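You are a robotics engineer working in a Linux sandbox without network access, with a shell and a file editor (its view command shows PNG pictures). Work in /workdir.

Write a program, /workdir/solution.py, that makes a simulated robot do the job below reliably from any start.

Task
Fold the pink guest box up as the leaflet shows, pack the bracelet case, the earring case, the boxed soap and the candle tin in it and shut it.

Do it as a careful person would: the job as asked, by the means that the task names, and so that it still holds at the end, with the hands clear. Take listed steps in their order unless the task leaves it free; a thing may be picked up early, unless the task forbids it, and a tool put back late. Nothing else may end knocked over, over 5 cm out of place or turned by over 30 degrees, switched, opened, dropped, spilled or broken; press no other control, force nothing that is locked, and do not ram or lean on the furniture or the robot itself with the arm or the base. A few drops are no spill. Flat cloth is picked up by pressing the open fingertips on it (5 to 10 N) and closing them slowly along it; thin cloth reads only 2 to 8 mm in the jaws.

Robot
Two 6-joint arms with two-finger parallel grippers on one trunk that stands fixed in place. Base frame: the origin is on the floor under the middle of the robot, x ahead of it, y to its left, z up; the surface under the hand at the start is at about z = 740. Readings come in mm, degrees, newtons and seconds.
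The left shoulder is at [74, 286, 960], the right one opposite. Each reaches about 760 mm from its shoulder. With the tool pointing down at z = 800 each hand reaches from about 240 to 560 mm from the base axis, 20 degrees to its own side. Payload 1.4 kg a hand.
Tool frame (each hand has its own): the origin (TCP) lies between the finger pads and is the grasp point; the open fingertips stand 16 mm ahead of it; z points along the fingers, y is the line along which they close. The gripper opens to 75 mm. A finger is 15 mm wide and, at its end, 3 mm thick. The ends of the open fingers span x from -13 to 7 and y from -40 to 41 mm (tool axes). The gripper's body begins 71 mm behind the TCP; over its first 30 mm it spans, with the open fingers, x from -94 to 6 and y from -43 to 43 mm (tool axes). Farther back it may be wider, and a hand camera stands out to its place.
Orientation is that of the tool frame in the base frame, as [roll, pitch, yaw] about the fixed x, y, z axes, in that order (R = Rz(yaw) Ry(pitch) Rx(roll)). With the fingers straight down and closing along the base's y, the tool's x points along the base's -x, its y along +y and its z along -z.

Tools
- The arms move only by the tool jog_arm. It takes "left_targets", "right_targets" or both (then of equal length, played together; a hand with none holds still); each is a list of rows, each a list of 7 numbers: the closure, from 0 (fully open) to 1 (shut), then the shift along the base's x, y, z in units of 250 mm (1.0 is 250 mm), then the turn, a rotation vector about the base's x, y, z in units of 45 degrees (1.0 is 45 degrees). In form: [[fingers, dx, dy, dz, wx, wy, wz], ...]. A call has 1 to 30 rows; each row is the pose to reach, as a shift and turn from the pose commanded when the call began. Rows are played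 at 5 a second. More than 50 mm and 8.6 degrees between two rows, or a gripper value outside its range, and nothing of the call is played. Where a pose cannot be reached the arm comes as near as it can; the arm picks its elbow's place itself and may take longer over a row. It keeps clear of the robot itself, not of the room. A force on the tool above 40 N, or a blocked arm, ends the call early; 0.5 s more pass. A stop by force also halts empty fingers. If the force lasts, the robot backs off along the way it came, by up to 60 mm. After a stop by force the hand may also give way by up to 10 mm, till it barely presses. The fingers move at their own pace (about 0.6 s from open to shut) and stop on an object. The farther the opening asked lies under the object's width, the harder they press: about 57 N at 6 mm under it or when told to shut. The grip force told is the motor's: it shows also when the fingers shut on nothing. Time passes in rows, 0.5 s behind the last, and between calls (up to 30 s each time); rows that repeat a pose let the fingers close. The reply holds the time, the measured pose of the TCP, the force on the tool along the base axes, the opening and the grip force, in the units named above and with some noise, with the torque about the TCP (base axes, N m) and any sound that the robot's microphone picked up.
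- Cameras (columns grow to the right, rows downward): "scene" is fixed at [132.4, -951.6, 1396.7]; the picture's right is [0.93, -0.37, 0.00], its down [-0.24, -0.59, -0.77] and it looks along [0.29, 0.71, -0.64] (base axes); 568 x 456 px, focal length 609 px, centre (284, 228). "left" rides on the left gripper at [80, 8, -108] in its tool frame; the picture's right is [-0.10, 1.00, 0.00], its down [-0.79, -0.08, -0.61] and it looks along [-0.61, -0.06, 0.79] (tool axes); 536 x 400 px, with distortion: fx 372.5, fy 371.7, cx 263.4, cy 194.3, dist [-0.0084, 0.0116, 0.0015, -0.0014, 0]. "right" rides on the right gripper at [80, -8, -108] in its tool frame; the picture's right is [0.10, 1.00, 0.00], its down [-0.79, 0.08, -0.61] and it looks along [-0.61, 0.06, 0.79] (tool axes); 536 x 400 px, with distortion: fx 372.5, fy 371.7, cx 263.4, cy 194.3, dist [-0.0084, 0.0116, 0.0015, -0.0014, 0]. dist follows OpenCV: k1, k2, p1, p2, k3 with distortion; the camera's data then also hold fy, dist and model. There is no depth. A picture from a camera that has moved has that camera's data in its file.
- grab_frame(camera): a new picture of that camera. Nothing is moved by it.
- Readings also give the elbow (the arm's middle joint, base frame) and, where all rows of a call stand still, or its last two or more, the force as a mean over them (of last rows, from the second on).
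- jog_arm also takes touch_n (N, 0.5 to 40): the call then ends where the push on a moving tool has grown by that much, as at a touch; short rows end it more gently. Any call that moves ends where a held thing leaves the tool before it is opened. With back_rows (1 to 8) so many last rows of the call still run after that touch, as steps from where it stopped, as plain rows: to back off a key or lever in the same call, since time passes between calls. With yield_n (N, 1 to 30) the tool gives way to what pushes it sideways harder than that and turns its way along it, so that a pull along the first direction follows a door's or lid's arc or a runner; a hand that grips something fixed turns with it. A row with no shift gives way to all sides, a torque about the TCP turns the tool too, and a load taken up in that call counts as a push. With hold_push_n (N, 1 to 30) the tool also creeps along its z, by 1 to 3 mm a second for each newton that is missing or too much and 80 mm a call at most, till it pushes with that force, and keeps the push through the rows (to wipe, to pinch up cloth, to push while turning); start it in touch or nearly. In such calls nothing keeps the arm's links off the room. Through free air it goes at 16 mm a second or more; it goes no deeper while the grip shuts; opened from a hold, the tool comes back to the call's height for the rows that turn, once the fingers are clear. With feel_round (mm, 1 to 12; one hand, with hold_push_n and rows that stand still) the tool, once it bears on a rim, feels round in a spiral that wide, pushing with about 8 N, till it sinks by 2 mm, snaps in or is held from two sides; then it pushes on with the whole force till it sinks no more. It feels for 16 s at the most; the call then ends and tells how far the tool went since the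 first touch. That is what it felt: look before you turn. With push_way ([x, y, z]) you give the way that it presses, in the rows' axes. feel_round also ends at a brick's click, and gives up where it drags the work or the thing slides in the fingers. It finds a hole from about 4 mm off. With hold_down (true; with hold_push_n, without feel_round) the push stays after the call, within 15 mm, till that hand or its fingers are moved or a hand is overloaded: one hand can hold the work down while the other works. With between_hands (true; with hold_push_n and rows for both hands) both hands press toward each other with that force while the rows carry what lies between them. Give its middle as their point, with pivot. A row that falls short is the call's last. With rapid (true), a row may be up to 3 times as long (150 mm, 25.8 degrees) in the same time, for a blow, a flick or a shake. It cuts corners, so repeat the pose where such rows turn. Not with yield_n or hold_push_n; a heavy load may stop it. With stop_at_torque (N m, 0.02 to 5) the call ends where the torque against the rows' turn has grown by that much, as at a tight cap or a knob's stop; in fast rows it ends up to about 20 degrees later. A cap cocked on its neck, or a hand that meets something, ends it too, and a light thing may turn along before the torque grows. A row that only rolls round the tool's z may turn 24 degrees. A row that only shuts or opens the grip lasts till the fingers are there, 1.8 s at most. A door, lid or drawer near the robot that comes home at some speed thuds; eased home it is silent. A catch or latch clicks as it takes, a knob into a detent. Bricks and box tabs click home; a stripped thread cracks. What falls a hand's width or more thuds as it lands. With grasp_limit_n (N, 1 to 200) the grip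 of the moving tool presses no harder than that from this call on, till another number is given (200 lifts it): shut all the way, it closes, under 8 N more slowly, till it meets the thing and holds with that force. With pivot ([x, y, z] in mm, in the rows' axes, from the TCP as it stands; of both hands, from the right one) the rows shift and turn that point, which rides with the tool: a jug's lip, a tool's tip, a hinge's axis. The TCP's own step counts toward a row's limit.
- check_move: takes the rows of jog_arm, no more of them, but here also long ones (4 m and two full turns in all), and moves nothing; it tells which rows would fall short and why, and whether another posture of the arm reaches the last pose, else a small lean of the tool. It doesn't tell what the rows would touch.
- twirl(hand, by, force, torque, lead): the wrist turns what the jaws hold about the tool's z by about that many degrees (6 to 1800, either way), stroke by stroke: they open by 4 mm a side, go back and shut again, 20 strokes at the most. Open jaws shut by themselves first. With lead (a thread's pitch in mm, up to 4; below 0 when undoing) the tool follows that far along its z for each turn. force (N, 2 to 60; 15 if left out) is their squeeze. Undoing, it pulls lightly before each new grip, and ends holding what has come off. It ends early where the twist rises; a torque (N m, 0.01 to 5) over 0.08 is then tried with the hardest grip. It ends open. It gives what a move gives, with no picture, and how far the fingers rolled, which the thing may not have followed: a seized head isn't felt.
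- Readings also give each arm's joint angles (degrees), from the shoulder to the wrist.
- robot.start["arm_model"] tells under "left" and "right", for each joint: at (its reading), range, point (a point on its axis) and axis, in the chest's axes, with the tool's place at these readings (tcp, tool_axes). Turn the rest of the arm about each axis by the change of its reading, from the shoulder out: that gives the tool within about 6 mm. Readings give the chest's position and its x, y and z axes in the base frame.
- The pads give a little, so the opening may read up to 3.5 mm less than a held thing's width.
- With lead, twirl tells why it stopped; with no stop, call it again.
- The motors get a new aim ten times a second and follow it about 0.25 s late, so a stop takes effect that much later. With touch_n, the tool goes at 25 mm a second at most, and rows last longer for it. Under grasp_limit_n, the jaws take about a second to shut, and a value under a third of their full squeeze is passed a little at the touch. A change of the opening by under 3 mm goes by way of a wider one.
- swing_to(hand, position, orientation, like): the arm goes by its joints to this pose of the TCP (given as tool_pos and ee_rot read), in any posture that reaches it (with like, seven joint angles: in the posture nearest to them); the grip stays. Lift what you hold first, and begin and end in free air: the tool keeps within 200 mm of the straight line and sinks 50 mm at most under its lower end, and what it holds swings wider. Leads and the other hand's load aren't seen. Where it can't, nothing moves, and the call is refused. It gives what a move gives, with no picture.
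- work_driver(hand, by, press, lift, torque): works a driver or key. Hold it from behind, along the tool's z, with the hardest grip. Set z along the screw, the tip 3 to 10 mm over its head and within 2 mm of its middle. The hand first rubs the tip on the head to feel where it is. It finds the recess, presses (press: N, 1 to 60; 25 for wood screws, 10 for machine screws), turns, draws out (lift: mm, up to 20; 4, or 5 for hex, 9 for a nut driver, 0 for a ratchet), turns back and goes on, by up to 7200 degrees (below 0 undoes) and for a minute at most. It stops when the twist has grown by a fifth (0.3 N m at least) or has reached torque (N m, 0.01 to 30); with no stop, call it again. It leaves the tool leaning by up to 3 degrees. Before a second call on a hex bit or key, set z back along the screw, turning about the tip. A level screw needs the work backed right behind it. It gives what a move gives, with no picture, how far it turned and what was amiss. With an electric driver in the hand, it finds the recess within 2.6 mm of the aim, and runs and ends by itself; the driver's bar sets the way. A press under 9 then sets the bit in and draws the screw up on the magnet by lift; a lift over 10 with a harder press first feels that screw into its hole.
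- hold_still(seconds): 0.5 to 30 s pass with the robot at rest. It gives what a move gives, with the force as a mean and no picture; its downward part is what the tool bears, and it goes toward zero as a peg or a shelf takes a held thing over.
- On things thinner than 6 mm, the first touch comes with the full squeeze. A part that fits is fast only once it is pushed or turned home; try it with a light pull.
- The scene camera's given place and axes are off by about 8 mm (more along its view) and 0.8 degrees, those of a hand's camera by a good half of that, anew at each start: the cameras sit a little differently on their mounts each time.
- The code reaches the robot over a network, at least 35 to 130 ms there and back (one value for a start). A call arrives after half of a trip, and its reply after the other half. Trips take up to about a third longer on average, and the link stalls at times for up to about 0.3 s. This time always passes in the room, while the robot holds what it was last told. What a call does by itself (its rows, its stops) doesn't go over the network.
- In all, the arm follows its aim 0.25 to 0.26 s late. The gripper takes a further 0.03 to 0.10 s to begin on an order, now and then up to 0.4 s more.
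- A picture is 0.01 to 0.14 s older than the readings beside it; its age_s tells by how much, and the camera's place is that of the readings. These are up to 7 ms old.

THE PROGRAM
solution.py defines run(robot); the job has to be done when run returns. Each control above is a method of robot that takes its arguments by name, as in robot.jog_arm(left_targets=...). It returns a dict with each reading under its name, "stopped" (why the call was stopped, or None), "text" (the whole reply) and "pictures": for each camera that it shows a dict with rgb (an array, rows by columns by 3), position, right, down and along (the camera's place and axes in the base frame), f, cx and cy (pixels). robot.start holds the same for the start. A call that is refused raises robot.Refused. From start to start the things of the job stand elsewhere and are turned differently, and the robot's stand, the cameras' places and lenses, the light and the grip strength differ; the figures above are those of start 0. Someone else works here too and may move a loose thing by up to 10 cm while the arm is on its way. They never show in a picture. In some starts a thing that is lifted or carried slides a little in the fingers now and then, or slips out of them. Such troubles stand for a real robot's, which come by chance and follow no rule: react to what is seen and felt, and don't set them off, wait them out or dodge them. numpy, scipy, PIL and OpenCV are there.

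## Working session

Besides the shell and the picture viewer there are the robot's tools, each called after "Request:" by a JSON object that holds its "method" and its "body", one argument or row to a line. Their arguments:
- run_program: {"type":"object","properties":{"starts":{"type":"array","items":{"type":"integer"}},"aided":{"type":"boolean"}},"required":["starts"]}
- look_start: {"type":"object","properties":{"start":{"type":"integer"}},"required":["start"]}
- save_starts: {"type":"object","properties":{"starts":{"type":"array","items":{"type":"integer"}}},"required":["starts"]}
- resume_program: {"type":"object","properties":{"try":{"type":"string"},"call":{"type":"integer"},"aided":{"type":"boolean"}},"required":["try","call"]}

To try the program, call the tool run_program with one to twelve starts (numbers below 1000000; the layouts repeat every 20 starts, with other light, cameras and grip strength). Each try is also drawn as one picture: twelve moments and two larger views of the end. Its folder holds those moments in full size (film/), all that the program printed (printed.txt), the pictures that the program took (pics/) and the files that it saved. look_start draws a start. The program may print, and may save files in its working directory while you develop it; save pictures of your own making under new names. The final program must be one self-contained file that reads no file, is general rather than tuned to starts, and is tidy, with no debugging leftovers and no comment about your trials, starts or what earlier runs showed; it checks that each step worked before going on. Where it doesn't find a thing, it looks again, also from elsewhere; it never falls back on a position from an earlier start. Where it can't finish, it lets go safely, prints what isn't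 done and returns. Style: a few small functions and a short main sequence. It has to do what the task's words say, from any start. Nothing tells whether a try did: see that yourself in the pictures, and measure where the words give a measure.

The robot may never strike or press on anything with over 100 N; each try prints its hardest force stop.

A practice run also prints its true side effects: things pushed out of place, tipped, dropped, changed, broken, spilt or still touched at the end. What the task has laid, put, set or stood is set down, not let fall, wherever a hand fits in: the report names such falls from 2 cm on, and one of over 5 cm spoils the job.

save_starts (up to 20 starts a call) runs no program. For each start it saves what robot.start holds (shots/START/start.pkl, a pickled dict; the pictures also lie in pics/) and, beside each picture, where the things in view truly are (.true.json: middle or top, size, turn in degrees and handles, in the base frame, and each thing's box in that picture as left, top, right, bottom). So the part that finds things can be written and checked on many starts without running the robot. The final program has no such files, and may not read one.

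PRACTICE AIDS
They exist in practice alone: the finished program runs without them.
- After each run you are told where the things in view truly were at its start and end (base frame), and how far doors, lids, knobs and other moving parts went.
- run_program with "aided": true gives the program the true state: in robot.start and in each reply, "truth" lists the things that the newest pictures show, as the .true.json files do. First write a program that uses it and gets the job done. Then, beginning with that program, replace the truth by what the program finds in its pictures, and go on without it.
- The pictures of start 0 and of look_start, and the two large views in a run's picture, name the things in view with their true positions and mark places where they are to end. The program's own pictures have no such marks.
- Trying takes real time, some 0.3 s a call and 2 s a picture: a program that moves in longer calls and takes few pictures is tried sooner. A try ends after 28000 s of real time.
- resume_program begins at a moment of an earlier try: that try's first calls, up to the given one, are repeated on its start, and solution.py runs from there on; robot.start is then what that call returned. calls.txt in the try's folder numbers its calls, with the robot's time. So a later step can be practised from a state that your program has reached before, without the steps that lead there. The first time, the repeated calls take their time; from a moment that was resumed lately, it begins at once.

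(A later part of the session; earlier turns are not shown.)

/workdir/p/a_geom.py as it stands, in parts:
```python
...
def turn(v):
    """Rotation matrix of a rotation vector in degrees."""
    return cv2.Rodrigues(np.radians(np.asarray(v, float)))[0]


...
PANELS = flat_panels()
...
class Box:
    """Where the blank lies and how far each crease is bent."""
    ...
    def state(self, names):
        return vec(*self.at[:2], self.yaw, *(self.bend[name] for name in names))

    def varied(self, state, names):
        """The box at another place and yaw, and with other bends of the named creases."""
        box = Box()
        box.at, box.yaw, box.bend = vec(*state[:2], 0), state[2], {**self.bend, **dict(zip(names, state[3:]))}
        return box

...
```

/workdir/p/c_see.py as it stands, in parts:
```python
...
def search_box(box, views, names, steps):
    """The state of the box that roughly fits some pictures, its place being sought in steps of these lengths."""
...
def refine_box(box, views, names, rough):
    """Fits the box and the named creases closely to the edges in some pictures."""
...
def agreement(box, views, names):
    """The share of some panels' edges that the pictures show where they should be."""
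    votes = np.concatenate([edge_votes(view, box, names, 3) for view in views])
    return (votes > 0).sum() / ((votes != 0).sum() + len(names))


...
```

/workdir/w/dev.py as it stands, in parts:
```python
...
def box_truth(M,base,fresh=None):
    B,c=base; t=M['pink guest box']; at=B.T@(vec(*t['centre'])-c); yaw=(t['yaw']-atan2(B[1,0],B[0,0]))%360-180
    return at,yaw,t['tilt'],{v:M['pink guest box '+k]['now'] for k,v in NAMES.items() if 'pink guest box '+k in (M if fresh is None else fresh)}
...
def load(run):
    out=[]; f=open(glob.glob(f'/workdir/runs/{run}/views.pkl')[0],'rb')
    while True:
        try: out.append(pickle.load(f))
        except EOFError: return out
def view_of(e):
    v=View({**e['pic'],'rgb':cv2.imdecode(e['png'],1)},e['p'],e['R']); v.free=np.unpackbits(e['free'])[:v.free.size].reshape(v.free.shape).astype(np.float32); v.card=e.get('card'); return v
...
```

```bash
cd /workdir; sed -n 300,460p p/e_fold.py; cat p/f_main.py; cat w/t61.py w/t62.py
```

```text
    if robot.now(arm).p[2] > arm.aim.p[2] + 23:
        raise Failed('the inner wall did not roll in')
    down_to_foot = [aim(79, 5, 28, 3, 5), aim(79, 0, 28, 10, 5)]
    for squeeze, rise in ((8, 20), (10, 15), (10, 11), (12, 15)):
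        robot.move(arm, *down_to_foot * (squeeze == 8), aim(78, 4, 33, 5, 1), aim(78, rise + 2, 33, 0, 5))
        robot.shut(arm, 200, aim(88, rise, 0, 0, 4))
        tell(robot, 'shut', arm)
        robot.shut(arm, squeeze, aim(88, rise, 0, 0, 5), aim(88, 2, 0, 20, 12))
        tell(robot, 'down', arm)
        robot.shut(arm, squeeze, aim(88, 4, 0, 0, 4))
        if robot.clicks >= 2:
            return


def roll_front(robot):
    box, arm, robot.clicks = robot.box, robot.left, 0
    if box.bend['front'] < 25:
        box.bend.update(front=0., ridge=0.)
        see(robot, arm, 'inner')
        lift_inner_wall(robot, 12)
    plans = [(arm, roll_aims(box, x, face)) for x, face in product((-15, 10), (0, 180))]
    _, aims, hold = robot.choose(plans, robot.things(False), holds_at(box, [(-15, 55), (-15, 40), (-15, 70)]))
    robot.park(robot.right)
    robot.fly(arm, aims[0])
    press(robot, robot.right, hold)
    box.bend.update(HALF_ROLLED)
    robot.in_work = ['front', 'inner']
    try:
        robot.move(arm, *aims[1:])
        tell(robot, 'rolled', arm)
        lock_front(robot, arm, (aims[-1].p - box.at) @ box.way(1, 0, 0))
    finally:
        robot.move(arm, arm.aim._replace(width=OPEN, force=NONE, rows=4))
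    if not robot.clicks:
        raise Failed('the tabs did not click home')


def fold_front(robot):
    """Rolls the front wall over the ears, locks it and presses its top down."""
    box, arm = robot.box, robot.left
    if box.bend['front']:
        see(robot, arm, 'front', 'inner')
    if box.bend['front'] < 76:
        roll_front(robot)
    box.bend.update(front=90., ridge=90., inner=90.)
    ridge = Aim(box.place(0, 86, 54), down(box.yaw - 90), 0.)
    robot.park(robot.right)
    press(robot, arm, ridge._replace(force=-25 * Z))
    robot.move(arm, ridge._replace(rows=4))
    see(robot, arm, 'front')
    if box.bend['front'] < 76:
        box.bend.update(HALF_ROLLED)
        raise Failed('the front wall did not lock')
    box.bend['front'] = 90.


def raise_aims(box, side, lean):
    """The jaws pinch a wing lightly, as a pivot, and swing the lid up until the back wall stands."""
    def aim(k, width=0.):
        R = down(box.yaw + 90, lean * (2 * k - 1), box.yaw - 90)
        back, lid = box.bend['back'] * (1 - k) + 88 * k, box.bend['lid'] * (1 - k) - 6 * k
        return Aim(box.point('lid', side * 82.2, -255, 34, back=back, lid=lid) + R[:, 2] * 12, R, width)

    return [aim(0, 36.)] + [aim(k) for k in np.linspace(0, 1, 13)]


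def front_aim(box, y, z, force=NONE, lean=22):
    """The closed fingertips over the middle of the front wall, the hand leaning away from the lid."""
    return Aim(box.place(0, y, z), down(box.yaw, lean, box.yaw - 90), 0., force)


def raise_lid(robot):
    box, arm = robot.box, robot.right
    if box.bend['lid'] > 10 and box.bend['back'] < 15:  # an ear may stand in the way of the wall
        fold_ears(robot, arm, 'back', [(0, 40), (0, 20)], 158)
    robot.in_work = ['back', 'lid']
    plans = [(arm, raise_aims(box, side, lean)) for lean, side in product((15, 8), (1, -1))]
    _, aims, hold = robot.choose(plans, holds=holds_at(box, [(0, 28), (0, 38), (0, 20)]), enough=12)
    note('   hold', hold.p - box.at, round(np.degrees(np.arccos(-hold.R[2, 2]))), round(heading(hold.R @ down())), len(aims), aims[0].p - box.at)
    robot.fly(arm, aims[0])
    press(robot, robot.left, hold)
    robot.shut(arm, 12)
    robot.move(arm, *aims[2:-1], aims[-1]._replace(force=box.way(0, 2, 0)))
    tell(robot, 'up', arm)
    robot.wait(3.5)
    robot.move(arm, *aims[-2:6:-1], aims[7]._replace(width=30., rows=5))
    tell(robot, 'rest', arm)
    box.bend.update(back=32., lid=0.)
    robot.park(robot.left)
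    see(robot, arm, 'back', 'lid')
    if box.bend['back'] < 15:
        raise Failed('the back wall would not stay up')


def lid_aim(box, slope, press=0., lean=48):
    """The closed fingertips come under the end of the lid, slide toward its hinge and push it over."""
    lid = np.interp(slope, [50, 70, 88, 102, 124, 180], [0, 8, 14, 20, 34, 90])
    reach = np.interp(slope, [62, 86, 135, 157], [150, 55, 55, 90])
    R = down(box.yaw, np.interp(slope, [40, 70, 86, 120], [lean, 48, 48, 40]), box.yaw + 90)
    under = box.point('lid', 0, -318, -7, back=slope - lid, lid=lid) + R[:, 2] * 25
    on_face = box.point('lid', 0, -145 - reach, -5, back=slope - lid, lid=lid)
    share = np.clip((slope - 50) / 12, 0, 1)
    force = np.interp(slope, [45, 90, 135, 157], [0, 1.5, 3, 2]) + press
    return Aim(under + (on_face - under) * share, R, 0., box.way(0, sin(slope), cos(slope)) * force)


def lift_aims(box, lean):
    """The hand comes down behind the lid and lifts it until it is about upright."""
    first = box.bend['back'] + box.bend['lid']
    start = lid_aim(box, first - 6, lean=lean)._replace(force=NONE)
    behind = start._replace(p=start.p - box.way(0, 45, -15))
    above = raised(behind, box.rims()[:, 2].max() + 25)._replace(R=down(box.yaw, 10, box.yaw + 90))
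    return [above, behind, start] + [lid_aim(box, a, lean=lean) for a in np.arange(first, 90, 6)]


def tuck_flap(robot):
    """The left fingertip bends the flap in behind the front wall while the right hand presses the lid down."""
    box, left, right = robot.box, robot.left, robot.right
    robot.move(left, front_aim(box, 84.5, 54, lean=32), front_aim(box, 86, 66, lean=30),
               front_aim(box, 77, 65, box.way(0, -3, 0)), pace=6)
    tell(robot, 'guide', left)
    robot.move(right, lid_aim(box, 160, 2), lid_aim(box, 166, 6), lid_aim(box, 170, 11), pace=4)
    tell(robot, 'tuck', right)
    robot.move(left, front_aim(box, 104, 70))
    robot.move(right, lid_aim(box, 180, 12), pace=5)
    tell(robot, 'lid', right)
    robot.move(left, *(front_aim(box, *spot) for spot in ((104, 95), (68, 95), (68, 56), (68, 56, -14 * Z))))
    tell(robot, 'shut', left)
    robot.wait(4)
    robot.move(right, lid_aim(box, 178, -2), robot.highest(right, lid_aim(box, 180), 120))
    robot.move(left, front_aim(box, 68, 56), front_aim(box, 68, 120))


def shut_lid(robot):
    """The right hand pushes the lid over while the left one holds the box."""
    box, left, right, robot.in_work = robot.box, robot.left, robot.right, ['back', 'lid']
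    see(robot, right, 'back', 'lid')
    if box.bend['back'] < 15:
        raise_lid(robot)
    first = box.bend['back'] + box.bend['lid']
    _, aims, _ = robot.choose([(right, lift_aims(box, lean)) for lean in (48, 41, 34, 28)], enough=14)
    robot.fly(right, aims[0])
    press(robot, left, front_aim(box, 84.5, 54, -14 * Z, 32))
    robot.move(right, *aims[1:])
    tell(robot, 'up', right)
    box.bend.update(back=55., lid=50.)
    robot.move(right, *[lid_aim(box, a) for a in np.arange(92, 153, 6) if a > min(first, 150)], pace=7)
    tell(robot, 'over', right)
    tuck_flap(robot)
    box.bend.update(dict.fromkeys(family('back'), 90.))
    robot.park(right)
    see(robot, left, 'back', 'lid')
    robot.park(left)
    if box.bend['back'] + box.bend['lid'] < 174:
        raise Failed('the lid did not stay shut')


# ---------------------------------------------------------------- the job

# Areas (x from, to, y from, to) for the middle of the box, within which the arms reach it well.
FRONT = [(338, 352, -85, 60), (338, 382, -45, 60), (338, 402, -10, 60), (338, 420, 15, 60)]
FAR = [(338, 352, -130, 60), (338, 380, -90, 60), FRONT[2]]
NEAR = [(378, 382, -90, 60), (378, 405, -45, 60), (378, 420, -10, 60)]
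MIDDLE = [(380, 392, -15, 15)]


def get_ready(robot):
    """Finds the blank, calibrates the arms on it and finds the items."""
    if robot.right.card is None:
        TAG[0] = 'find'
        find_blank(robot)
        set_true_base(robot)
        robot.park_both(robot.left)
        for arm in (robot.left, robot.right):
            TAG[0] = 'cal'
            balance_colours(robot, arm)
            calibrate(robot, arm)
            robot.park(arm)


def fold_sides(robot):
    box, sides = robot.box, [('near side', NEAR), ('far side', FAR)]
    for name, areas in sides[::1 if robot.in_base(robot.right)[0] > 385 else -1]:
        if not is_set(box, name, 155):
            bring(robot, areas)
            fold_up(robot, name, (66, 75, 50, 20, -10), [(0, 82), (20, 82), (0, 110), (20, 125), (55, 95)], 155)


def fold_back_ears(robot):
    bring(robot, FRONT)
    fold_ears(robot, robot.right, 'back', [(0, 82), (0, 110)], 158)


def fold_front_ears(robot):
    if robot.box.bend['far front ear'] < 45:
        bring(robot, FRONT)
        lift_inner_wall(robot, 17)
    bring(robot, FRONT)
    fold_ears(robot, robot.left, 'front', [(-15, 55), (-15, 120)], 151)


def fold_wings_and_flap(robot):
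    wings = [('far wing', 336, -100, 58, 160), ('near wing', 378, -68, 100, 160)][::1 if robot.box.at[0] < 58 else -1]
    for name, nearest, least, most, top in wings + [('flap', 380, -100, 100, 115)]:
        if not is_set(robot.box, name, top):
            bring(robot, [(nearest, 420, -36, 60)], least, most)
            fold_up(robot, name, (0, 20, -20), [(0, -50), (0, -25), (0, 0)], top)


def pack_all(robot):
    for item in robot.items:
        pack(robot, item)


STEPS = [('finding the blank', get_ready),
         ('finding the items', find_items),
         ('folding the sides', fold_sides),
         ('folding the back ears', fold_back_ears),
         ('folding the front ears', fold_front_ears),
         ('locking the front wall', fold_front),
         ('folding the wings and the flap', fold_wings_and_flap),
         ('raising the back wall', raise_lid),
         ('packing the items', pack_all),
         ('shutting the lid', shut_lid)]


def let_go(robot):
    """Frees the hands; a held item is first lowered onto what lies under it."""
    robot.free()
    arm, robot.holder = robot.holder, None
    if arm:
        with suppress(Failed):
            robot.move(arm, arm.aim._replace(p=vec(*arm.aim.p[:2], 3)), touch_n=20)
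        robot.free()


def recover(robot, trouble, first):
    """Frees the hands and looks afresh."""
    note('RETRY', repr(trouble), [f.name for f in traceback.extract_tb(trouble.__traceback__)])
    tell(robot, 'retry')
    let_go(robot)
    if robot.right.card is not None:
        robot.park_both(first)
        see(robot, robot.nearer(robot.box.rims(robot.in_work or ['floor']).mean(0)), *robot.in_work)
        find_items(robot)
        if isinstance(trouble, NoRoom):
            bring(robot, MIDDLE)


def attempt(robot, step):
    """Does a step, and tries again where it fails.  Gives the last trouble if it stays undone."""
    trouble, robot.in_work = None, []
    for arm in (robot.right, robot.left) * 3:
        try:
            if trouble:
                recover(robot, trouble, arm)
            step(robot)
            keep(robot, step.__name__)
            return None
        except (Failed, robot.link.Refused, cv2.error, ValueError) as error:  # the last two: a picture with nothing to fit
            trouble = error
    return trouble


def run(link):
    robot = Robot(link)
    for number, (_, step) in enumerate(STEPS):
        trouble = attempt(robot, step)
        if trouble:
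            let_go(robot)
            print(f'Stopped, since {trouble}.  Not done:', '; '.join(what for what, _ in STEPS[number:]))
            return
import sys,glob,os,pickle
sys.path.insert(0,'/workdir/w')
from dev import *
out={}
for p in sorted(glob.glob('/workdir/runs/0[56]*/views.pkl')):
    run=os.path.basename(os.path.dirname(p))
    if run<'053': continue
    try: es=load(run)
    except Exception as e: print(run,e); continue
    groups=[]
    for e in es:
        if e['tag'].startswith('see') and 'back,lid' in e['tag']:
            if e['tag'].startswith('see 0'): groups.append([])
            groups[-1].append(e)
    for k,g in enumerate(groups): out[run,k]=g
pickle.dump(out,open('/tmp/lids.pkl','wb')); print(len(out))
for key,g in out.items():
    e=g[0]; at,yaw,tilt,b=box_truth(g[-1]['truth'],e['true_base'])
    if e['box'][2]['lid']>30 and b['lid']+b['back']<178 or e['box'][2]['lid']<30 and b['lid']>15: print(key,len(g),'guess',e['box'][2]['back'],e['box'][2]['lid'],'true',b['back'],b['lid'],b['flap'])
import sys,glob,os,pickle
sys.path.insert(0,'/workdir/w')
from dev import *
from multiprocessing import Pool
G=pickle.load(open('/tmp/lids.pkl','rb'))
def job(key):
    g=G[key][:2]; views=[view_of(e) for e in g]; names=['back','lid']
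    box=Box(); box.at,box.yaw,box.bend=g[0]['box']
    s=f'{key[0][-3:]} flap {box.bend["flap"]:.0f}'
    for guess,steps in ((box,(0,8,3)),(box.varied((*box.state(()),15,0,0),family('back')),(8,3))):
        fitted = refine_box(guess, views, names, search_box(guess, views, names, steps))
        again = search_box(guess.varied(fitted.state(()), ()), views, names, (0,))
        if abs(again - fitted.state(names)).max() > 5: fitted = refine_box(guess, views, names, again)
        s+=f" | {(fitted.state(names)-np.r_[box.state(()),0,0]).round(0)} {agreement(fitted,views,PANELS):.2f} {agreement(fitted,views,names):.2f} cover {sum(cover(v,fitted) for v in views)/30:.0f}"
    return s
keys=[k for k,g in G.items() if g[0]['box'][2]['lid']==90]
with Pool(2) as p: print('\n'.join(p.map(job,keys)))
```

```bash
cd /workdir; ls runs/066_start206 runs/066_start206/pics | head -50; tail -25 runs/066_start206/calls.txt | cut -c1-260; tail -25 runs/066_start209/calls.txt | cut -c1-260; cat p/a_geom.py
```

```text
runs/066_start206:
calls.txt
film.png
printed.txt
solution.py
538 1184.2 s jog_arm
539 1185.0 s swing_to
540 1185.8 s jog_arm
541 1187.5 s jog_arm
542 1188.3 s swing_to
543 1189.9 s jog_arm
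544 1190.7 s swing_to
545 1192.3 s jog_arm
546 1193.1 s swing_to
547 1195.2 s jog_arm
548 1195.9 s swing_to
549 1196.8 s jog_arm
550 1198.4 s jog_arm
551 1199.2 s swing_to
552 1200.8 s jog_arm
553 1201.6 s swing_to
554 1203.2 s jog_arm
555 1204.0 s swing_to
556 1205.6 s jog_arm
557 1206.4 s swing_to
558 1207.2 s jog_arm
559 1208.9 s jog_arm
560 1209.8 s swing_to
561 1211.4 s jog_arm
562 1212.1 s swing_to
489 1146.0 s jog_arm
490 1149.1 s jog_arm
491 1149.2 s grab_frame
492 1150.7 s jog_arm
493 1150.8 s grab_frame
494 1166.8 s jog_arm
495 1167.6 s swing_to
496 1169.4 s jog_arm
497 1170.2 s swing_to
498 1171.8 s jog_arm
499 1172.6 s swing_to
500 1174.2 s jog_arm
501 1175.0 s swing_to
502 1176.6 s jog_arm
503 1177.4 s swing_to
504 1179.0 s jog_arm
505 1179.8 s swing_to
506 1181.4 s jog_arm
507 1182.2 s swing_to
508 1183.8 s jog_arm
509 1184.6 s swing_to
510 1186.2 s jog_arm
511 1187.0 s swing_to
512 1188.8 s jog_arm
513 1189.6 s swing_to
"""Folds the pink guest box, packs it and shuts it.

Places are in mm, angles in degrees.  The world frame is that of the flat blank as first
seen: origin on top of the middle of its floor, y toward the front wall, x away from the robot.
"""
import re
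from collections import namedtuple
from contextlib import suppress
from functools import cached_property
from itertools import count, product

import cv2
import numpy as np
from scipy import ndimage
from scipy.spatial.transform import Rotation

X, Y, Z = np.eye(3)
NONE = np.zeros(3)


class Failed(Exception):
    """A step could not be done."""


class HeldUp(Failed):
    """A move ended early."""


class NoRoom(Failed):
    """The hands cannot get at something where it is."""


# ---------------------------------------------------------------- geometry

def vec(*values):
    return np.array(values, float)


def norm(v):
    return float(np.linalg.norm(v))


def sin(a):
    return np.sin(np.radians(a))


def cos(a):
    return np.cos(np.radians(a))


def atan2(y, x):
    return np.degrees(np.arctan2(y, x))


def turn(v):
    """Rotation matrix of a rotation vector in degrees."""
    return cv2.Rodrigues(np.radians(np.asarray(v, float)))[0]


def turn_of(R):
    return np.degrees(Rotation.from_matrix(R).as_rotvec())


def down(yaw=0., tilt=0., toward=0.):
    """Tool pointing down, its camera on the side opposite to yaw, its tip leading by tilt toward an azimuth."""
    return turn(vec(sin(toward), -cos(toward), 0) * tilt) @ turn(Z * yaw) @ np.diag([-1., 1, -1])


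# ---------------------------------------------------------------- the blank

def mirrored(half):
    return half + [(-x, y) for x, y in half[::-1]]


def flat_panels():
    """name: (parent, point on its crease, direction away from the parent, outline) in the flat blank."""
    panels = {
        'floor': (None, (0, 0), (0, 1), mirrored([(86.5, -91.6), (86.5, 91.6)])),
        'front': ('floor', (0, 91.6), (0, 1), mirrored([(86.5, 91.6), (86.5, 144.6)])),
        'ridge': ('front', (0, 144.6), (0, 1), mirrored([(84, 144.6), (84, 151.3)])),
        'inner': ('ridge', (0, 151.3), (0, 1), mirrored([(84, 151.3), (81, 202.4), (63, 202.4), (61, 205.4),
                                                         (31, 205.4), (29, 202.4)])),
        'back': ('floor', (0, -91.6), (0, -1), mirrored([(86.5, -144.8), (86.5, -91.6)])),
        'lid': ('back', (0, -144.8), (0, -1), mirrored([(82.2, -318), (82.2, -144.8)])),
        'flap': ('lid', (0, -318), (0, -1), mirrored([(66, -364.2), (78, -318)]))}
    wing = [(82.2, -149.5), (82.2, -312.5), (127.8, -294.4), (127.8, -198), (115.5, -176.4), (99.8, -157.4)]
    ear = [(89.5, 88), (138, 88), (138, 128), (128, 148.2), (89.5, 148.2)]
    for where, s in (('far', 1), ('near', -1)):
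        side = where + ' side'
        panels[side] = ('floor', (s * 86.5, 0), (s, 0),
                        [(s * 86.5, -88), (s * 139.9, -88), (s * 139.9, 88), (s * 86.5, 88)][::s])
        panels[where + ' wing'] = ('lid', (s * 82.2, -245), (s, 0), [(s * x, y) for x, y in wing][::s])
        for end, e in (('front', 1), ('back', -1)):
            panels[f'{where} {end} ear'] = (side, (s * 114, e * 88), (0, e), [(s * x, e * y) for x, y in ear][::s * e])
    return {name: (parent, vec(*at, 0), vec(*out, 0), np.array([(*p, 0.) for p in outline]))
            for name, (parent, at, out, outline) in panels.items()}


PANELS = flat_panels()
CARD = 3.


def family(name):
    """A panel and all that hang on it."""
    return [name] + [member for child in PANELS if PANELS[child][0] == name for member in family(child)]


class Box:
    """Where the blank lies and how far each crease is bent."""

    def __init__(self):
        self.at = np.zeros(3)
        self.yaw = 0.
        self.bend = dict.fromkeys(PANELS, 0.)

    def state(self, names):
        return vec(*self.at[:2], self.yaw, *(self.bend[name] for name in names))

    def varied(self, state, names):
        """The box at another place and yaw, and with other bends of the named creases."""
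        box = Box()
        box.at, box.yaw, box.bend = vec(*state[:2], 0), state[2], {**self.bend, **dict(zip(names, state[3:]))}
        return box

    def way(self, *v):
        return turn(Z * self.yaw) @ vec(*v)

    def place(self, *p):
        return self.at + self.way(*p)

    def frames(self, **bends):
        """name: (R, t) that carry each panel from the flat blank to the world."""
        bend, frames = {**self.bend, **bends}, {None: (turn(Z * self.yaw), self.at)}
        for name, (parent, at, out, _) in PANELS.items():
            R, t = frames[parent]
            fold, hinge = turn(vec(out[1], -out[0], 0) * bend[name]), at - Z * CARD / 2
            frames[name] = R @ fold, t + R @ (hinge - fold @ hinge)
        return frames

    def point(self, name, *p, **bends):
        """Where a point of the flat blank has come to."""
        R, t = self.frames(**bends)[name]
        return R @ vec(*p) + t

    def rims(self, names=PANELS, **bends):
        """Points along the edges of some panels."""
        frames, points = self.frames(**bends), []
        for name in names:
            (R, t), outline = frames[name], PANELS[name][3]
            for a, b in zip(outline, np.roll(outline, -1, 0)):
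                points.append(np.linspace(a, b, int(norm(b - a) / 10) + 2) @ R.T + t)
        return np.vstack(points)


UPRIGHT, ON_EDGE, UPSIDE_DOWN = 0, 90, 180
ANY_WAY = UPRIGHT, ON_EDGE, UPSIDE_DOWN


class Item:
    """One of the things to pack: its middle, and its axes along its length, width and height."""

    def __init__(self, name, size, tint, place):
        self.name, self.own_size, self.tint, self.place = name, vec(*size), tint, place
        self.at, self.R = None, np.eye(3)
        self.seat = None  # its middle and axes in the hand that holds it
        self.missed = []  # orientations of the hand in which it could not be picked up
        self.tin = 'tin' in name
        self.lie(UPRIGHT)

    def lie(self, roll):
        """Takes the item to be rolled about its length by this angle."""
        self.roll, self.size = roll, abs(turn(X * roll) @ self.own_size).round()
        self.round = self.tin and roll != ON_EDGE
        square = self.size[0] == self.size[1]
        self.period = 1 if self.round else 360 if self.tin else 90 if square else 180  # it looks the same when turned by this

    def outline(self, step=8):
        """Points round the item at half its height, in its own axes."""
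        if self.round:
            return np.array([(cos(a), sin(a), 0) for a in np.arange(0, 360, 2.25 * step)]) * self.size / 2
        corners = np.array([(1, 1, 0), (-1, 1, 0), (-1, -1, 0), (1, -1, 0)]) * self.size / 2
        return np.vstack([np.linspace(a, b, int(norm(b - a) / step) + 1, endpoint=False)
                          for a, b in zip(corners, np.roll(corners, -1, 0))])

    def rim(self):
        """Points on its top."""
        if self.at is None:
            return np.zeros((0, 3))
        return np.vstack([self.outline() * k + Z * self.size[2] / 2 for k in (1, .5)]) @ self.R.T + self.at


def things_to_pack():
    """The items: their sizes, their shares of red and of blue against the card's, and their places in the box."""
    return [Item('bracelet case', (115, 40, 22), (-.22, -.14), (0, 2)),
            Item('earring case', (46, 46, 26), (-.24, .07), (-36, -49)),
            Item('boxed soap', (65, 42, 22), (-.33, -.13), (0, 49)),
            Item('candle tin', (54, 54, 26), (-.16, -.3), (32, -52))]


def distance(a, b):
    """Least distance between two sets of points, seen from above."""
    return np.linalg.norm(a[:, None, :2] - b[:, :2], axis=2).min(initial=999)


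def heading(R):
    return atan2(R[1, 0], R[0, 0])

ls: cannot access 'runs/066_start206/pics': No such file or directory
```

```bash
cd /workdir; ls /tmp/lids.pkl || python3 w/t61.py; nproc; timeout 550 python3 w/t62.py
```

```text
/tmp/lids.pkl
2
124 flap 90 | [ 1.  2. -0. 86. 96.] 0.91 0.98 cover 3115 | [ 1.  1. -0. -2. -2.] 0.48 0.00 cover 1024
126 flap 90 | [-1.  5.  1. 85. 95.] 0.88 0.96 cover 2254 | [ 1.  2.  2. 91. 96.] 0.67 0.79 cover 2041
127 flap 90 | [ 3. 12. -0. 86. 96.] 0.78 0.91 cover 2111 | [ 3. 12. -0. 86. 96.] 0.73 0.91 cover 1857
137 flap 90 | [ 6.  2. -0. 85. 96.] 0.81 0.91 cover 2329 | [ 6.  3.  0. 96. 33.] 0.51 0.02 cover 1862
141 flap 90 | [ 1.  8.  1. 87. 93.] 0.91 0.95 cover 2813 | [ 1.  7.  1. 87. 36.] 0.87 0.65 cover 2805
143 flap 90 | [ 5.  5.  0. 84. 95.] 0.74 0.87 cover 3277 | [-7.  3. -4. -2. -2.] 0.30 0.00 cover 2009
152 flap 90 | [ 4.  9.  1. 87. 89.] 0.52 0.84 cover 2659 | [-1.  5.  0. 91. 96.] 0.45 0.85 cover 2655
154 flap 90 | [ 0.  5.  0. 87. 94.] 0.93 0.98 cover 2830 | [ 0.  6.  0. -2. -2.] 0.50 0.00 cover 1099
155 flap 90 | [-1.  7.  0. 88. 93.] 0.82 0.96 cover 2823 | [-0.  8.  0. 89. 21.] 0.74 0.67 cover 2774
161 flap 90 | [ 1.  6.  0. 84. 96.] 0.79 0.95 cover 2981 | [ 0.  6.  0. -2. -2.] 0.53 0.00 cover 1770
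162 flap 90 | [ 3. 11.  0. 84. 96.] 0.73 0.92 cover 2449 | [ 3. 11.  1. 96. 85.] 0.34 0.15 cover 2088
164 flap 90 | [ 1.  5. -0. 84. 96.] 0.88 0.96 cover 2238 | [ 1.  5.  0. 85. 32.] 0.81 0.80 cover 934
165 flap 90 | [ 1.  9.  1. 85. 95.] 0.76 0.94 cover 2003 | [-1.  8.  1. 89. 18.] 0.67 0.65 cover 1980
167 flap 90 | [ 0.  3.  0. 85. 96.] 0.75 0.94 cover 2695 | [-0.  3.  0. 87. 49.] 0.72 0.78 cover 2618
168 flap 90 | [-2.  7.  0. 84. 96.] 0.86 0.97 cover 2587 | [-2.  8.  0. 84. 32.] 0.77 0.70 cover 2551
169 flap 90 | [ 4.  6.  0. 82. 96.] 0.67 0.83 cover 2034 | [ 2.  4.  0. 85. 20.] 0.79 0.47 cover 2051
170 flap 90 | [ 5.  4. -0. 81. 96.] 0.86 0.87 cover 2396 | [ 5.  3. -0. 85. 34.] 0.91 0.93 cover 2408
172 flap 90 | [ 2. 10.  1. 86. 95.] 0.67 0.90 cover 2712 | [ 2. 10.  1. 87. 34.] 0.64 0.74 cover 2662
173 flap 90 | [ 3. 11.  0. 86. 95.] 0.75 0.93 cover 2596 | [ 3. 11.  0. 87. 32.] 0.75 0.85 cover 2581
174 flap 90 | [ 2.  6. -0. 86. 94.] 0.83 0.95 cover 2338 | [ 2.  6. -0. 88. 34.] 0.74 0.91 cover 2168
175 flap 90 | [ 3.  1. -0. 82. 96.] 0.70 0.67 cover 3095 | [ 1. -1.  0. 96. 86.] 0.45 0.13 cover 2815
177 flap 90 | [ 1.  1.  0. 85. 96.] 0.70 0.76 cover 1872 | [ 1.  1.  0. 86. 57.] 0.67 0.51 cover 1648
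178 flap 90 | [ 3.  4. -0. 85. 96.] 0.76 0.96 cover 2873 | [ 8. -0.  6. -2.  1.] 0.15 0.07 cover 1424
179 flap 90 | [ 1.  7.  1. 84. 96.] 0.89 0.88 cover 2501 | [ 1.  6.  0. -2. -2.] 0.54 0.05 cover 984
180 flap 90 | [-1.  6.  0. 85. 96.] 0.78 0.96 cover 3256 | [-1.  6.  1. 87. 37.] 0.67 0.69 cover 2961
183 flap 90 | [ 2.  4.  0. 85. 95.] 0.62 0.95 cover 2692 | [ 1.  3.  0. 90. 35.] 0.52 0.76 cover 2524
184 flap 90 | [ 4.  5. -0. 85. 96.] 0.89 0.91 cover 2494 | [ 4.  5.  0. 86. 36.] 0.87 0.71 cover 2455
186 flap 90 | [ 2.  7.  0. 83. 96.] 0.66 0.89 cover 2905 | [ 2.  5.  1. 85. 96.] 0.57 0.94 cover 2592
181 flap 90 | [ 3.  3. -0. 85. 95.] 0.74 0.97 cover 2500 | [ 3.  3. -0.  0. -2.] 0.45 0.00 cover 1891
182 flap 90 | [ 4.  7.  0. 85. 96.] 0.79 0.96 cover 2815 | [ 3.  5.  0. 86. 96.] 0.60 0.96 cover 2499
185 flap 90 | [-1.  6.  1. 86. 94.] 0.93 0.98 cover 2187 | [-1.  5.  1. 86. 45.] 0.90 0.83 cover 2179
189 flap 90 | [ 6. 13.  0. 84. 96.] 0.60 0.93 cover 2338 | [ 5. 13.  1. 86. 32.] 0.59 0.70 cover 2273
190 flap 90 | [ 5.  3. -0. 85. 91.] 0.72 0.83 cover 2358 | [ 3.  2. -0. 86. 96.] 0.59 0.86 cover 2262
191 flap 90 | [ 1.  7.  0. 86. 95.] 0.84 0.95 cover 2632 | [ 1.  7.  0.  1. -2.] 0.44 0.02 cover 1779
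193 flap 90 | [ 1. 12.  1. 86. 95.] 0.73 0.94 cover 3002 | [ 2. 12.  0. 86. 96.] 0.60 0.94 cover 2789
195 flap 90 | [ 1.  7.  0. 84. 96.] 0.74 0.93 cover 2744 | [ 1.  7.  0. 86. 34.] 0.68 0.83 cover 2295
196 flap 90 | [ 5.  8.  0. 84. 96.] 0.54 0.89 cover 2517 | [ 3.  8.  0. 85. 96.] 0.43 0.89 cover 2300
199 flap 90 | [ 1.  6.  0. 85. 95.] 0.92 0.96 cover 2843 | [ 1.  6.  0. -2. -2.] 0.51 0.00 cover 1337
```

```bash
cd /workdir; cat > w/t63.py <<'E'
import sys,glob,os,pickle
sys.path.insert(0,'/workdir/w')
from dev import *
from multiprocessing import Pool
G=pickle.load(open('/tmp/lids.pkl','rb'))
def job(key):
    g=G[key][:2]; views=[view_of(e) for e in g]; names=['back','lid']
    box=Box(); box.at,box.yaw,box.bend=g[0]['box']
    b=box_truth(g[-1]['truth'],g[0]['true_base'])[3]
    s=f'{key[0][-3:]} true {b["back"]:.0f} {b["lid"]:.0f} eyes '+' '.join(str(((v.p-box.at)@turn(Z*box.yaw)).round(-1).astype(int)) for v in views)
    for guess,steps in ((box,(24,8,3)),):
        fitted = refine_box(guess, views, names, search_box(guess, views, names, steps))
        again = search_box(guess.varied(fitted.state(()), ()), views, names, (0,))
        if abs(again - fitted.state(names)).max() > 5: fitted = refine_box(guess, views, names, again)
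        s+=f" | {(fitted.state(names)-np.r_[box.state(()),0,0]).round(0)} {agreement(fitted,views,PANELS):.2f} {agreement(fitted,views,names):.2f}"
    return s
keys=[k for k,g in G.items() if g[0]['box'][2]['lid']==90]
with Pool(2) as p: print('\n'.join(p.map(job,keys)))
E
timeout 550 python3 w/t63.py; grep -h -B3 -A1 "tried" runs/06[2-5]*/log.txt | head -20; grep -n "def tried" -A8 w/*.py | head -20
```

```text
124 true 88 94 eyes [-180   50  260] [-60  20 280] | [ 1.  2. -0. 86. 96.] 0.91 0.98
126 true 88 94 eyes [-180   50  260] [-180  -30  210] | [-1.  5.  1. 85. 95.] 0.88 0.96
127 true 88 94 eyes [-170   50  260] [-130  -40  300] | [ 3. 12. -0. 86. 96.] 0.78 0.91
137 true 88 94 eyes [-180   50  260] [-170  -30  200] | [ 6.  2. -0. 85. 96.] 0.81 0.91
141 true 88 94 eyes [-160   10  230] [-170   80  310] | [ 1.  8.  1. 87. 93.] 0.91 0.95
143 true 88 94 eyes [-180  -10  240] [-90  70 230] | [ 5.  5.  0. 84. 95.] 0.74 0.87
152 true 89 93 eyes [-240   10  180] [-210  -80  220] | [ 4.  9.  1. 87. 89.] 0.52 0.84
154 true 88 94 eyes [-180   70  300] [-110  -30  230] | [ 0.  5.  0. 87. 94.] 0.93 0.98
155 true 88 94 eyes [-140    0  300] [-220  -10  240] | [-1.  7.  0. 88. 93.] 0.82 0.96
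161 true 88 94 eyes [-230   10  210] [-120  -20  180] | [ 1.  6.  0. 84. 96.] 0.79 0.95
162 true 90 93 eyes [-320  -20  210] [-220  -10  250] | [ 3. 11.  0. 84. 96.] 0.73 0.93
164 true 88 94 eyes [-210   30  290] [-100   60  260] | [ 1.  5. -0. 84. 96.] 0.88 0.96
165 true 90 92 eyes [-250  -40  310] [-130    0  310] | [ 1.  9.  1. 85. 95.] 0.76 0.94
167 true 88 94 eyes [-190    0  260] [-190   70  210] | [ 0.  3.  0. 85. 96.] 0.75 0.94
168 true 88 94 eyes [-300   40  190] [-140   20  280] | [-2.  7.  0. 84. 96.] 0.86 0.97
169 true 88 94 eyes [-270  -30  290] [-170  -20  320] | [ 4.  6.  0. 82. 96.] 0.67 0.83
170 true 88 94 eyes [-240    0  210] [-180  -40  280] | [ 5.  4. -0. 81. 96.] 0.86 0.87
172 true 89 93 eyes [-170   30  250] [-260  -20  190] | [ 2. 10.  1. 86. 95.] 0.67 0.90
173 true 89 93 eyes [-180   20  240] [-250  -40  190] | [ 3. 11.  0. 86. 95.] 0.75 0.93
174 true 89 93 eyes [-170   30  320] [-230  -40  240] | [ 2.  6. -0. 86. 94.] 0.83 0.95
175 true 88 94 eyes [-220  -30  250] [-90  20 250] | [ 3.  1. -0. 82. 96.] 0.70 0.67
177 true 88 94 eyes [-200  170  260] [-160  -40  310] | [ 1.  1.  0. 85. 96.] 0.70 0.76
178 true 88 94 eyes [-240   30  270] [-120  100  200] | [ 3.  4. -0. 85. 96.] 0.76 0.96
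179 true 88 94 eyes [-170   40  290] [-80 100 290] | [ 1.  7.  1. 84. 96.] 0.89 0.88
180 true 88 94 eyes [-240   10  200] [-140  -50  250] | [-1.  6.  0. 85. 96.] 0.78 0.96
183 true 90 92 eyes [-240   50  210] [-110   50  250] | [ 2.  4.  0. 85. 95.] 0.62 0.95
184 true 88 94 eyes [-230  -30  210] [-180   60  300] | [ 4.  5. -0. 85. 96.] 0.89 0.91
186 true 88 94 eyes [-200  160  190] [-160  -30  250] | [ 2.  7.  0. 83. 96.] 0.66 0.89
181 true 88 94 eyes [-130    0  270] [-210  160  240] | [ 3.  3. -0. 85. 95.] 0.74 0.97
182 true 90 93 eyes [-220   40  240] [-140  -50  190] | [ 4.  7.  0. 85. 96.] 0.79 0.96
185 true 89 93 eyes [-180   50  280] [-220   50  210] | [-1.  6.  1. 86. 94.] 0.93 0.98
189 true 90 93 eyes [-280   10  220] [-170  -60  260] | [ 6. 13.  0. 84. 96.] 0.60 0.93
190 true 88 94 eyes [-250  -20  240] [-220 -150  220] | [ 5.  3. -0. 85. 91.] 0.72 0.83
191 true 88 94 eyes [-80 -20 260] [-190  140  220] | [ 1.  7.  0. 86. 95.] 0.84 0.95
193 true 89 93 eyes [-220   30  190] [-210  -70  250] | [ 1. 12.  0. 86. 95.] 0.73 0.94
195 true 88 94 eyes [-270   30  250] [-130  -50  280] | [ 1.  7.  0. 84. 96.] 0.74 0.93
196 true 90 93 eyes [-270  -40  220] [-120   30  230] | [ 5.  8.  0. 84. 96.] 0.54 0.89
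199 true 89 93 eyes [-170  -20  300] [-140  -20  190] | [ 1.  6.  0. 85. 95.] 0.92 0.96
w/dev.py:49:def tried(box,names,share,own): TRIED.append((box.state(names),share,own))
w/dev.py-50-def roomy(arm,room,enough):
w/dev.py-51-    if room<min(enough,12)-3.5: note('room',arm and arm.name,round(room,2))
w/dev.py-52-def snap(robot,cam='scene'):
w/dev.py-53-    if not DRY and SNAP: robot.link.grab_frame(camera=cam)
w/dev.py-54-SNAP=False; FINE=[1.5]
w/dev.py-55-def keep(robot,tag='end'):
w/dev.py-56-    note('KEPT',tag,CALLS[0],robot.reading['t'],'cpu',round(time.process_time()))
w/dev.py-57-    if not DRY: pickle.dump((CALLS[0],dict(MEM),robot.box.__dict__,[i.__dict__ for i in robot.items],getattr(robot,'true_base',None),[{**a.__dict__,'aim':a.aim and tuple(a.aim)} for a in (robot.left,robot.right)]),open(f'state_{tag}.pkl','wb'))
```

```bash
cd /workdir; grep -n "def seen" -A14 w/dev.py; grep -h "SEEN\|seen" runs/065_start190/log.txt | head -8 | cut -c1-300
```

```text
41:def seen(robot,box,names,share,known):
42-    s=' '.join(f'{AB[n]}={box.bend[n]:.0f}' for n in names); head=f'{CALLS[0]} see {box.at[:2].round(0)} {box.yaw:.1f} q{share:.2f}'
43-    if 'pink guest box' in MEM:
44-        at,yaw,tilt,b=box_truth(MEM,robot.true_base)
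45-        if b.get('ridge',0)<60: b['inner']=b.get('inner',0)+b.get('ridge',0)
46-        s=f'err {(box.at-at)[:2]} {box.yaw-yaw:.1f} '+' '.join(f'{AB[n]}={box.bend[n]:.0f}/{b.get(n,np.nan):.0f}' for n in names)
47-    note(head,s,'own',' '.join(f'{t[1]:.2f}/{t[2]:.2f}' for t in TRIED)); TRIED.clear()
48-TRIED=[]
49-def tried(box,names,share,own): TRIED.append((box.state(names),share,own))
50-def roomy(arm,room,enough):
51-    if room<min(enough,12)-3.5: note('room',arm and arm.name,round(room,2))
52-def snap(robot,cam='scene'):
53-    if not DRY and SNAP: robot.link.grab_frame(camera=cam)
54-SNAP=False; FINE=[1.5]
55-def keep(robot,tag='end'):
```

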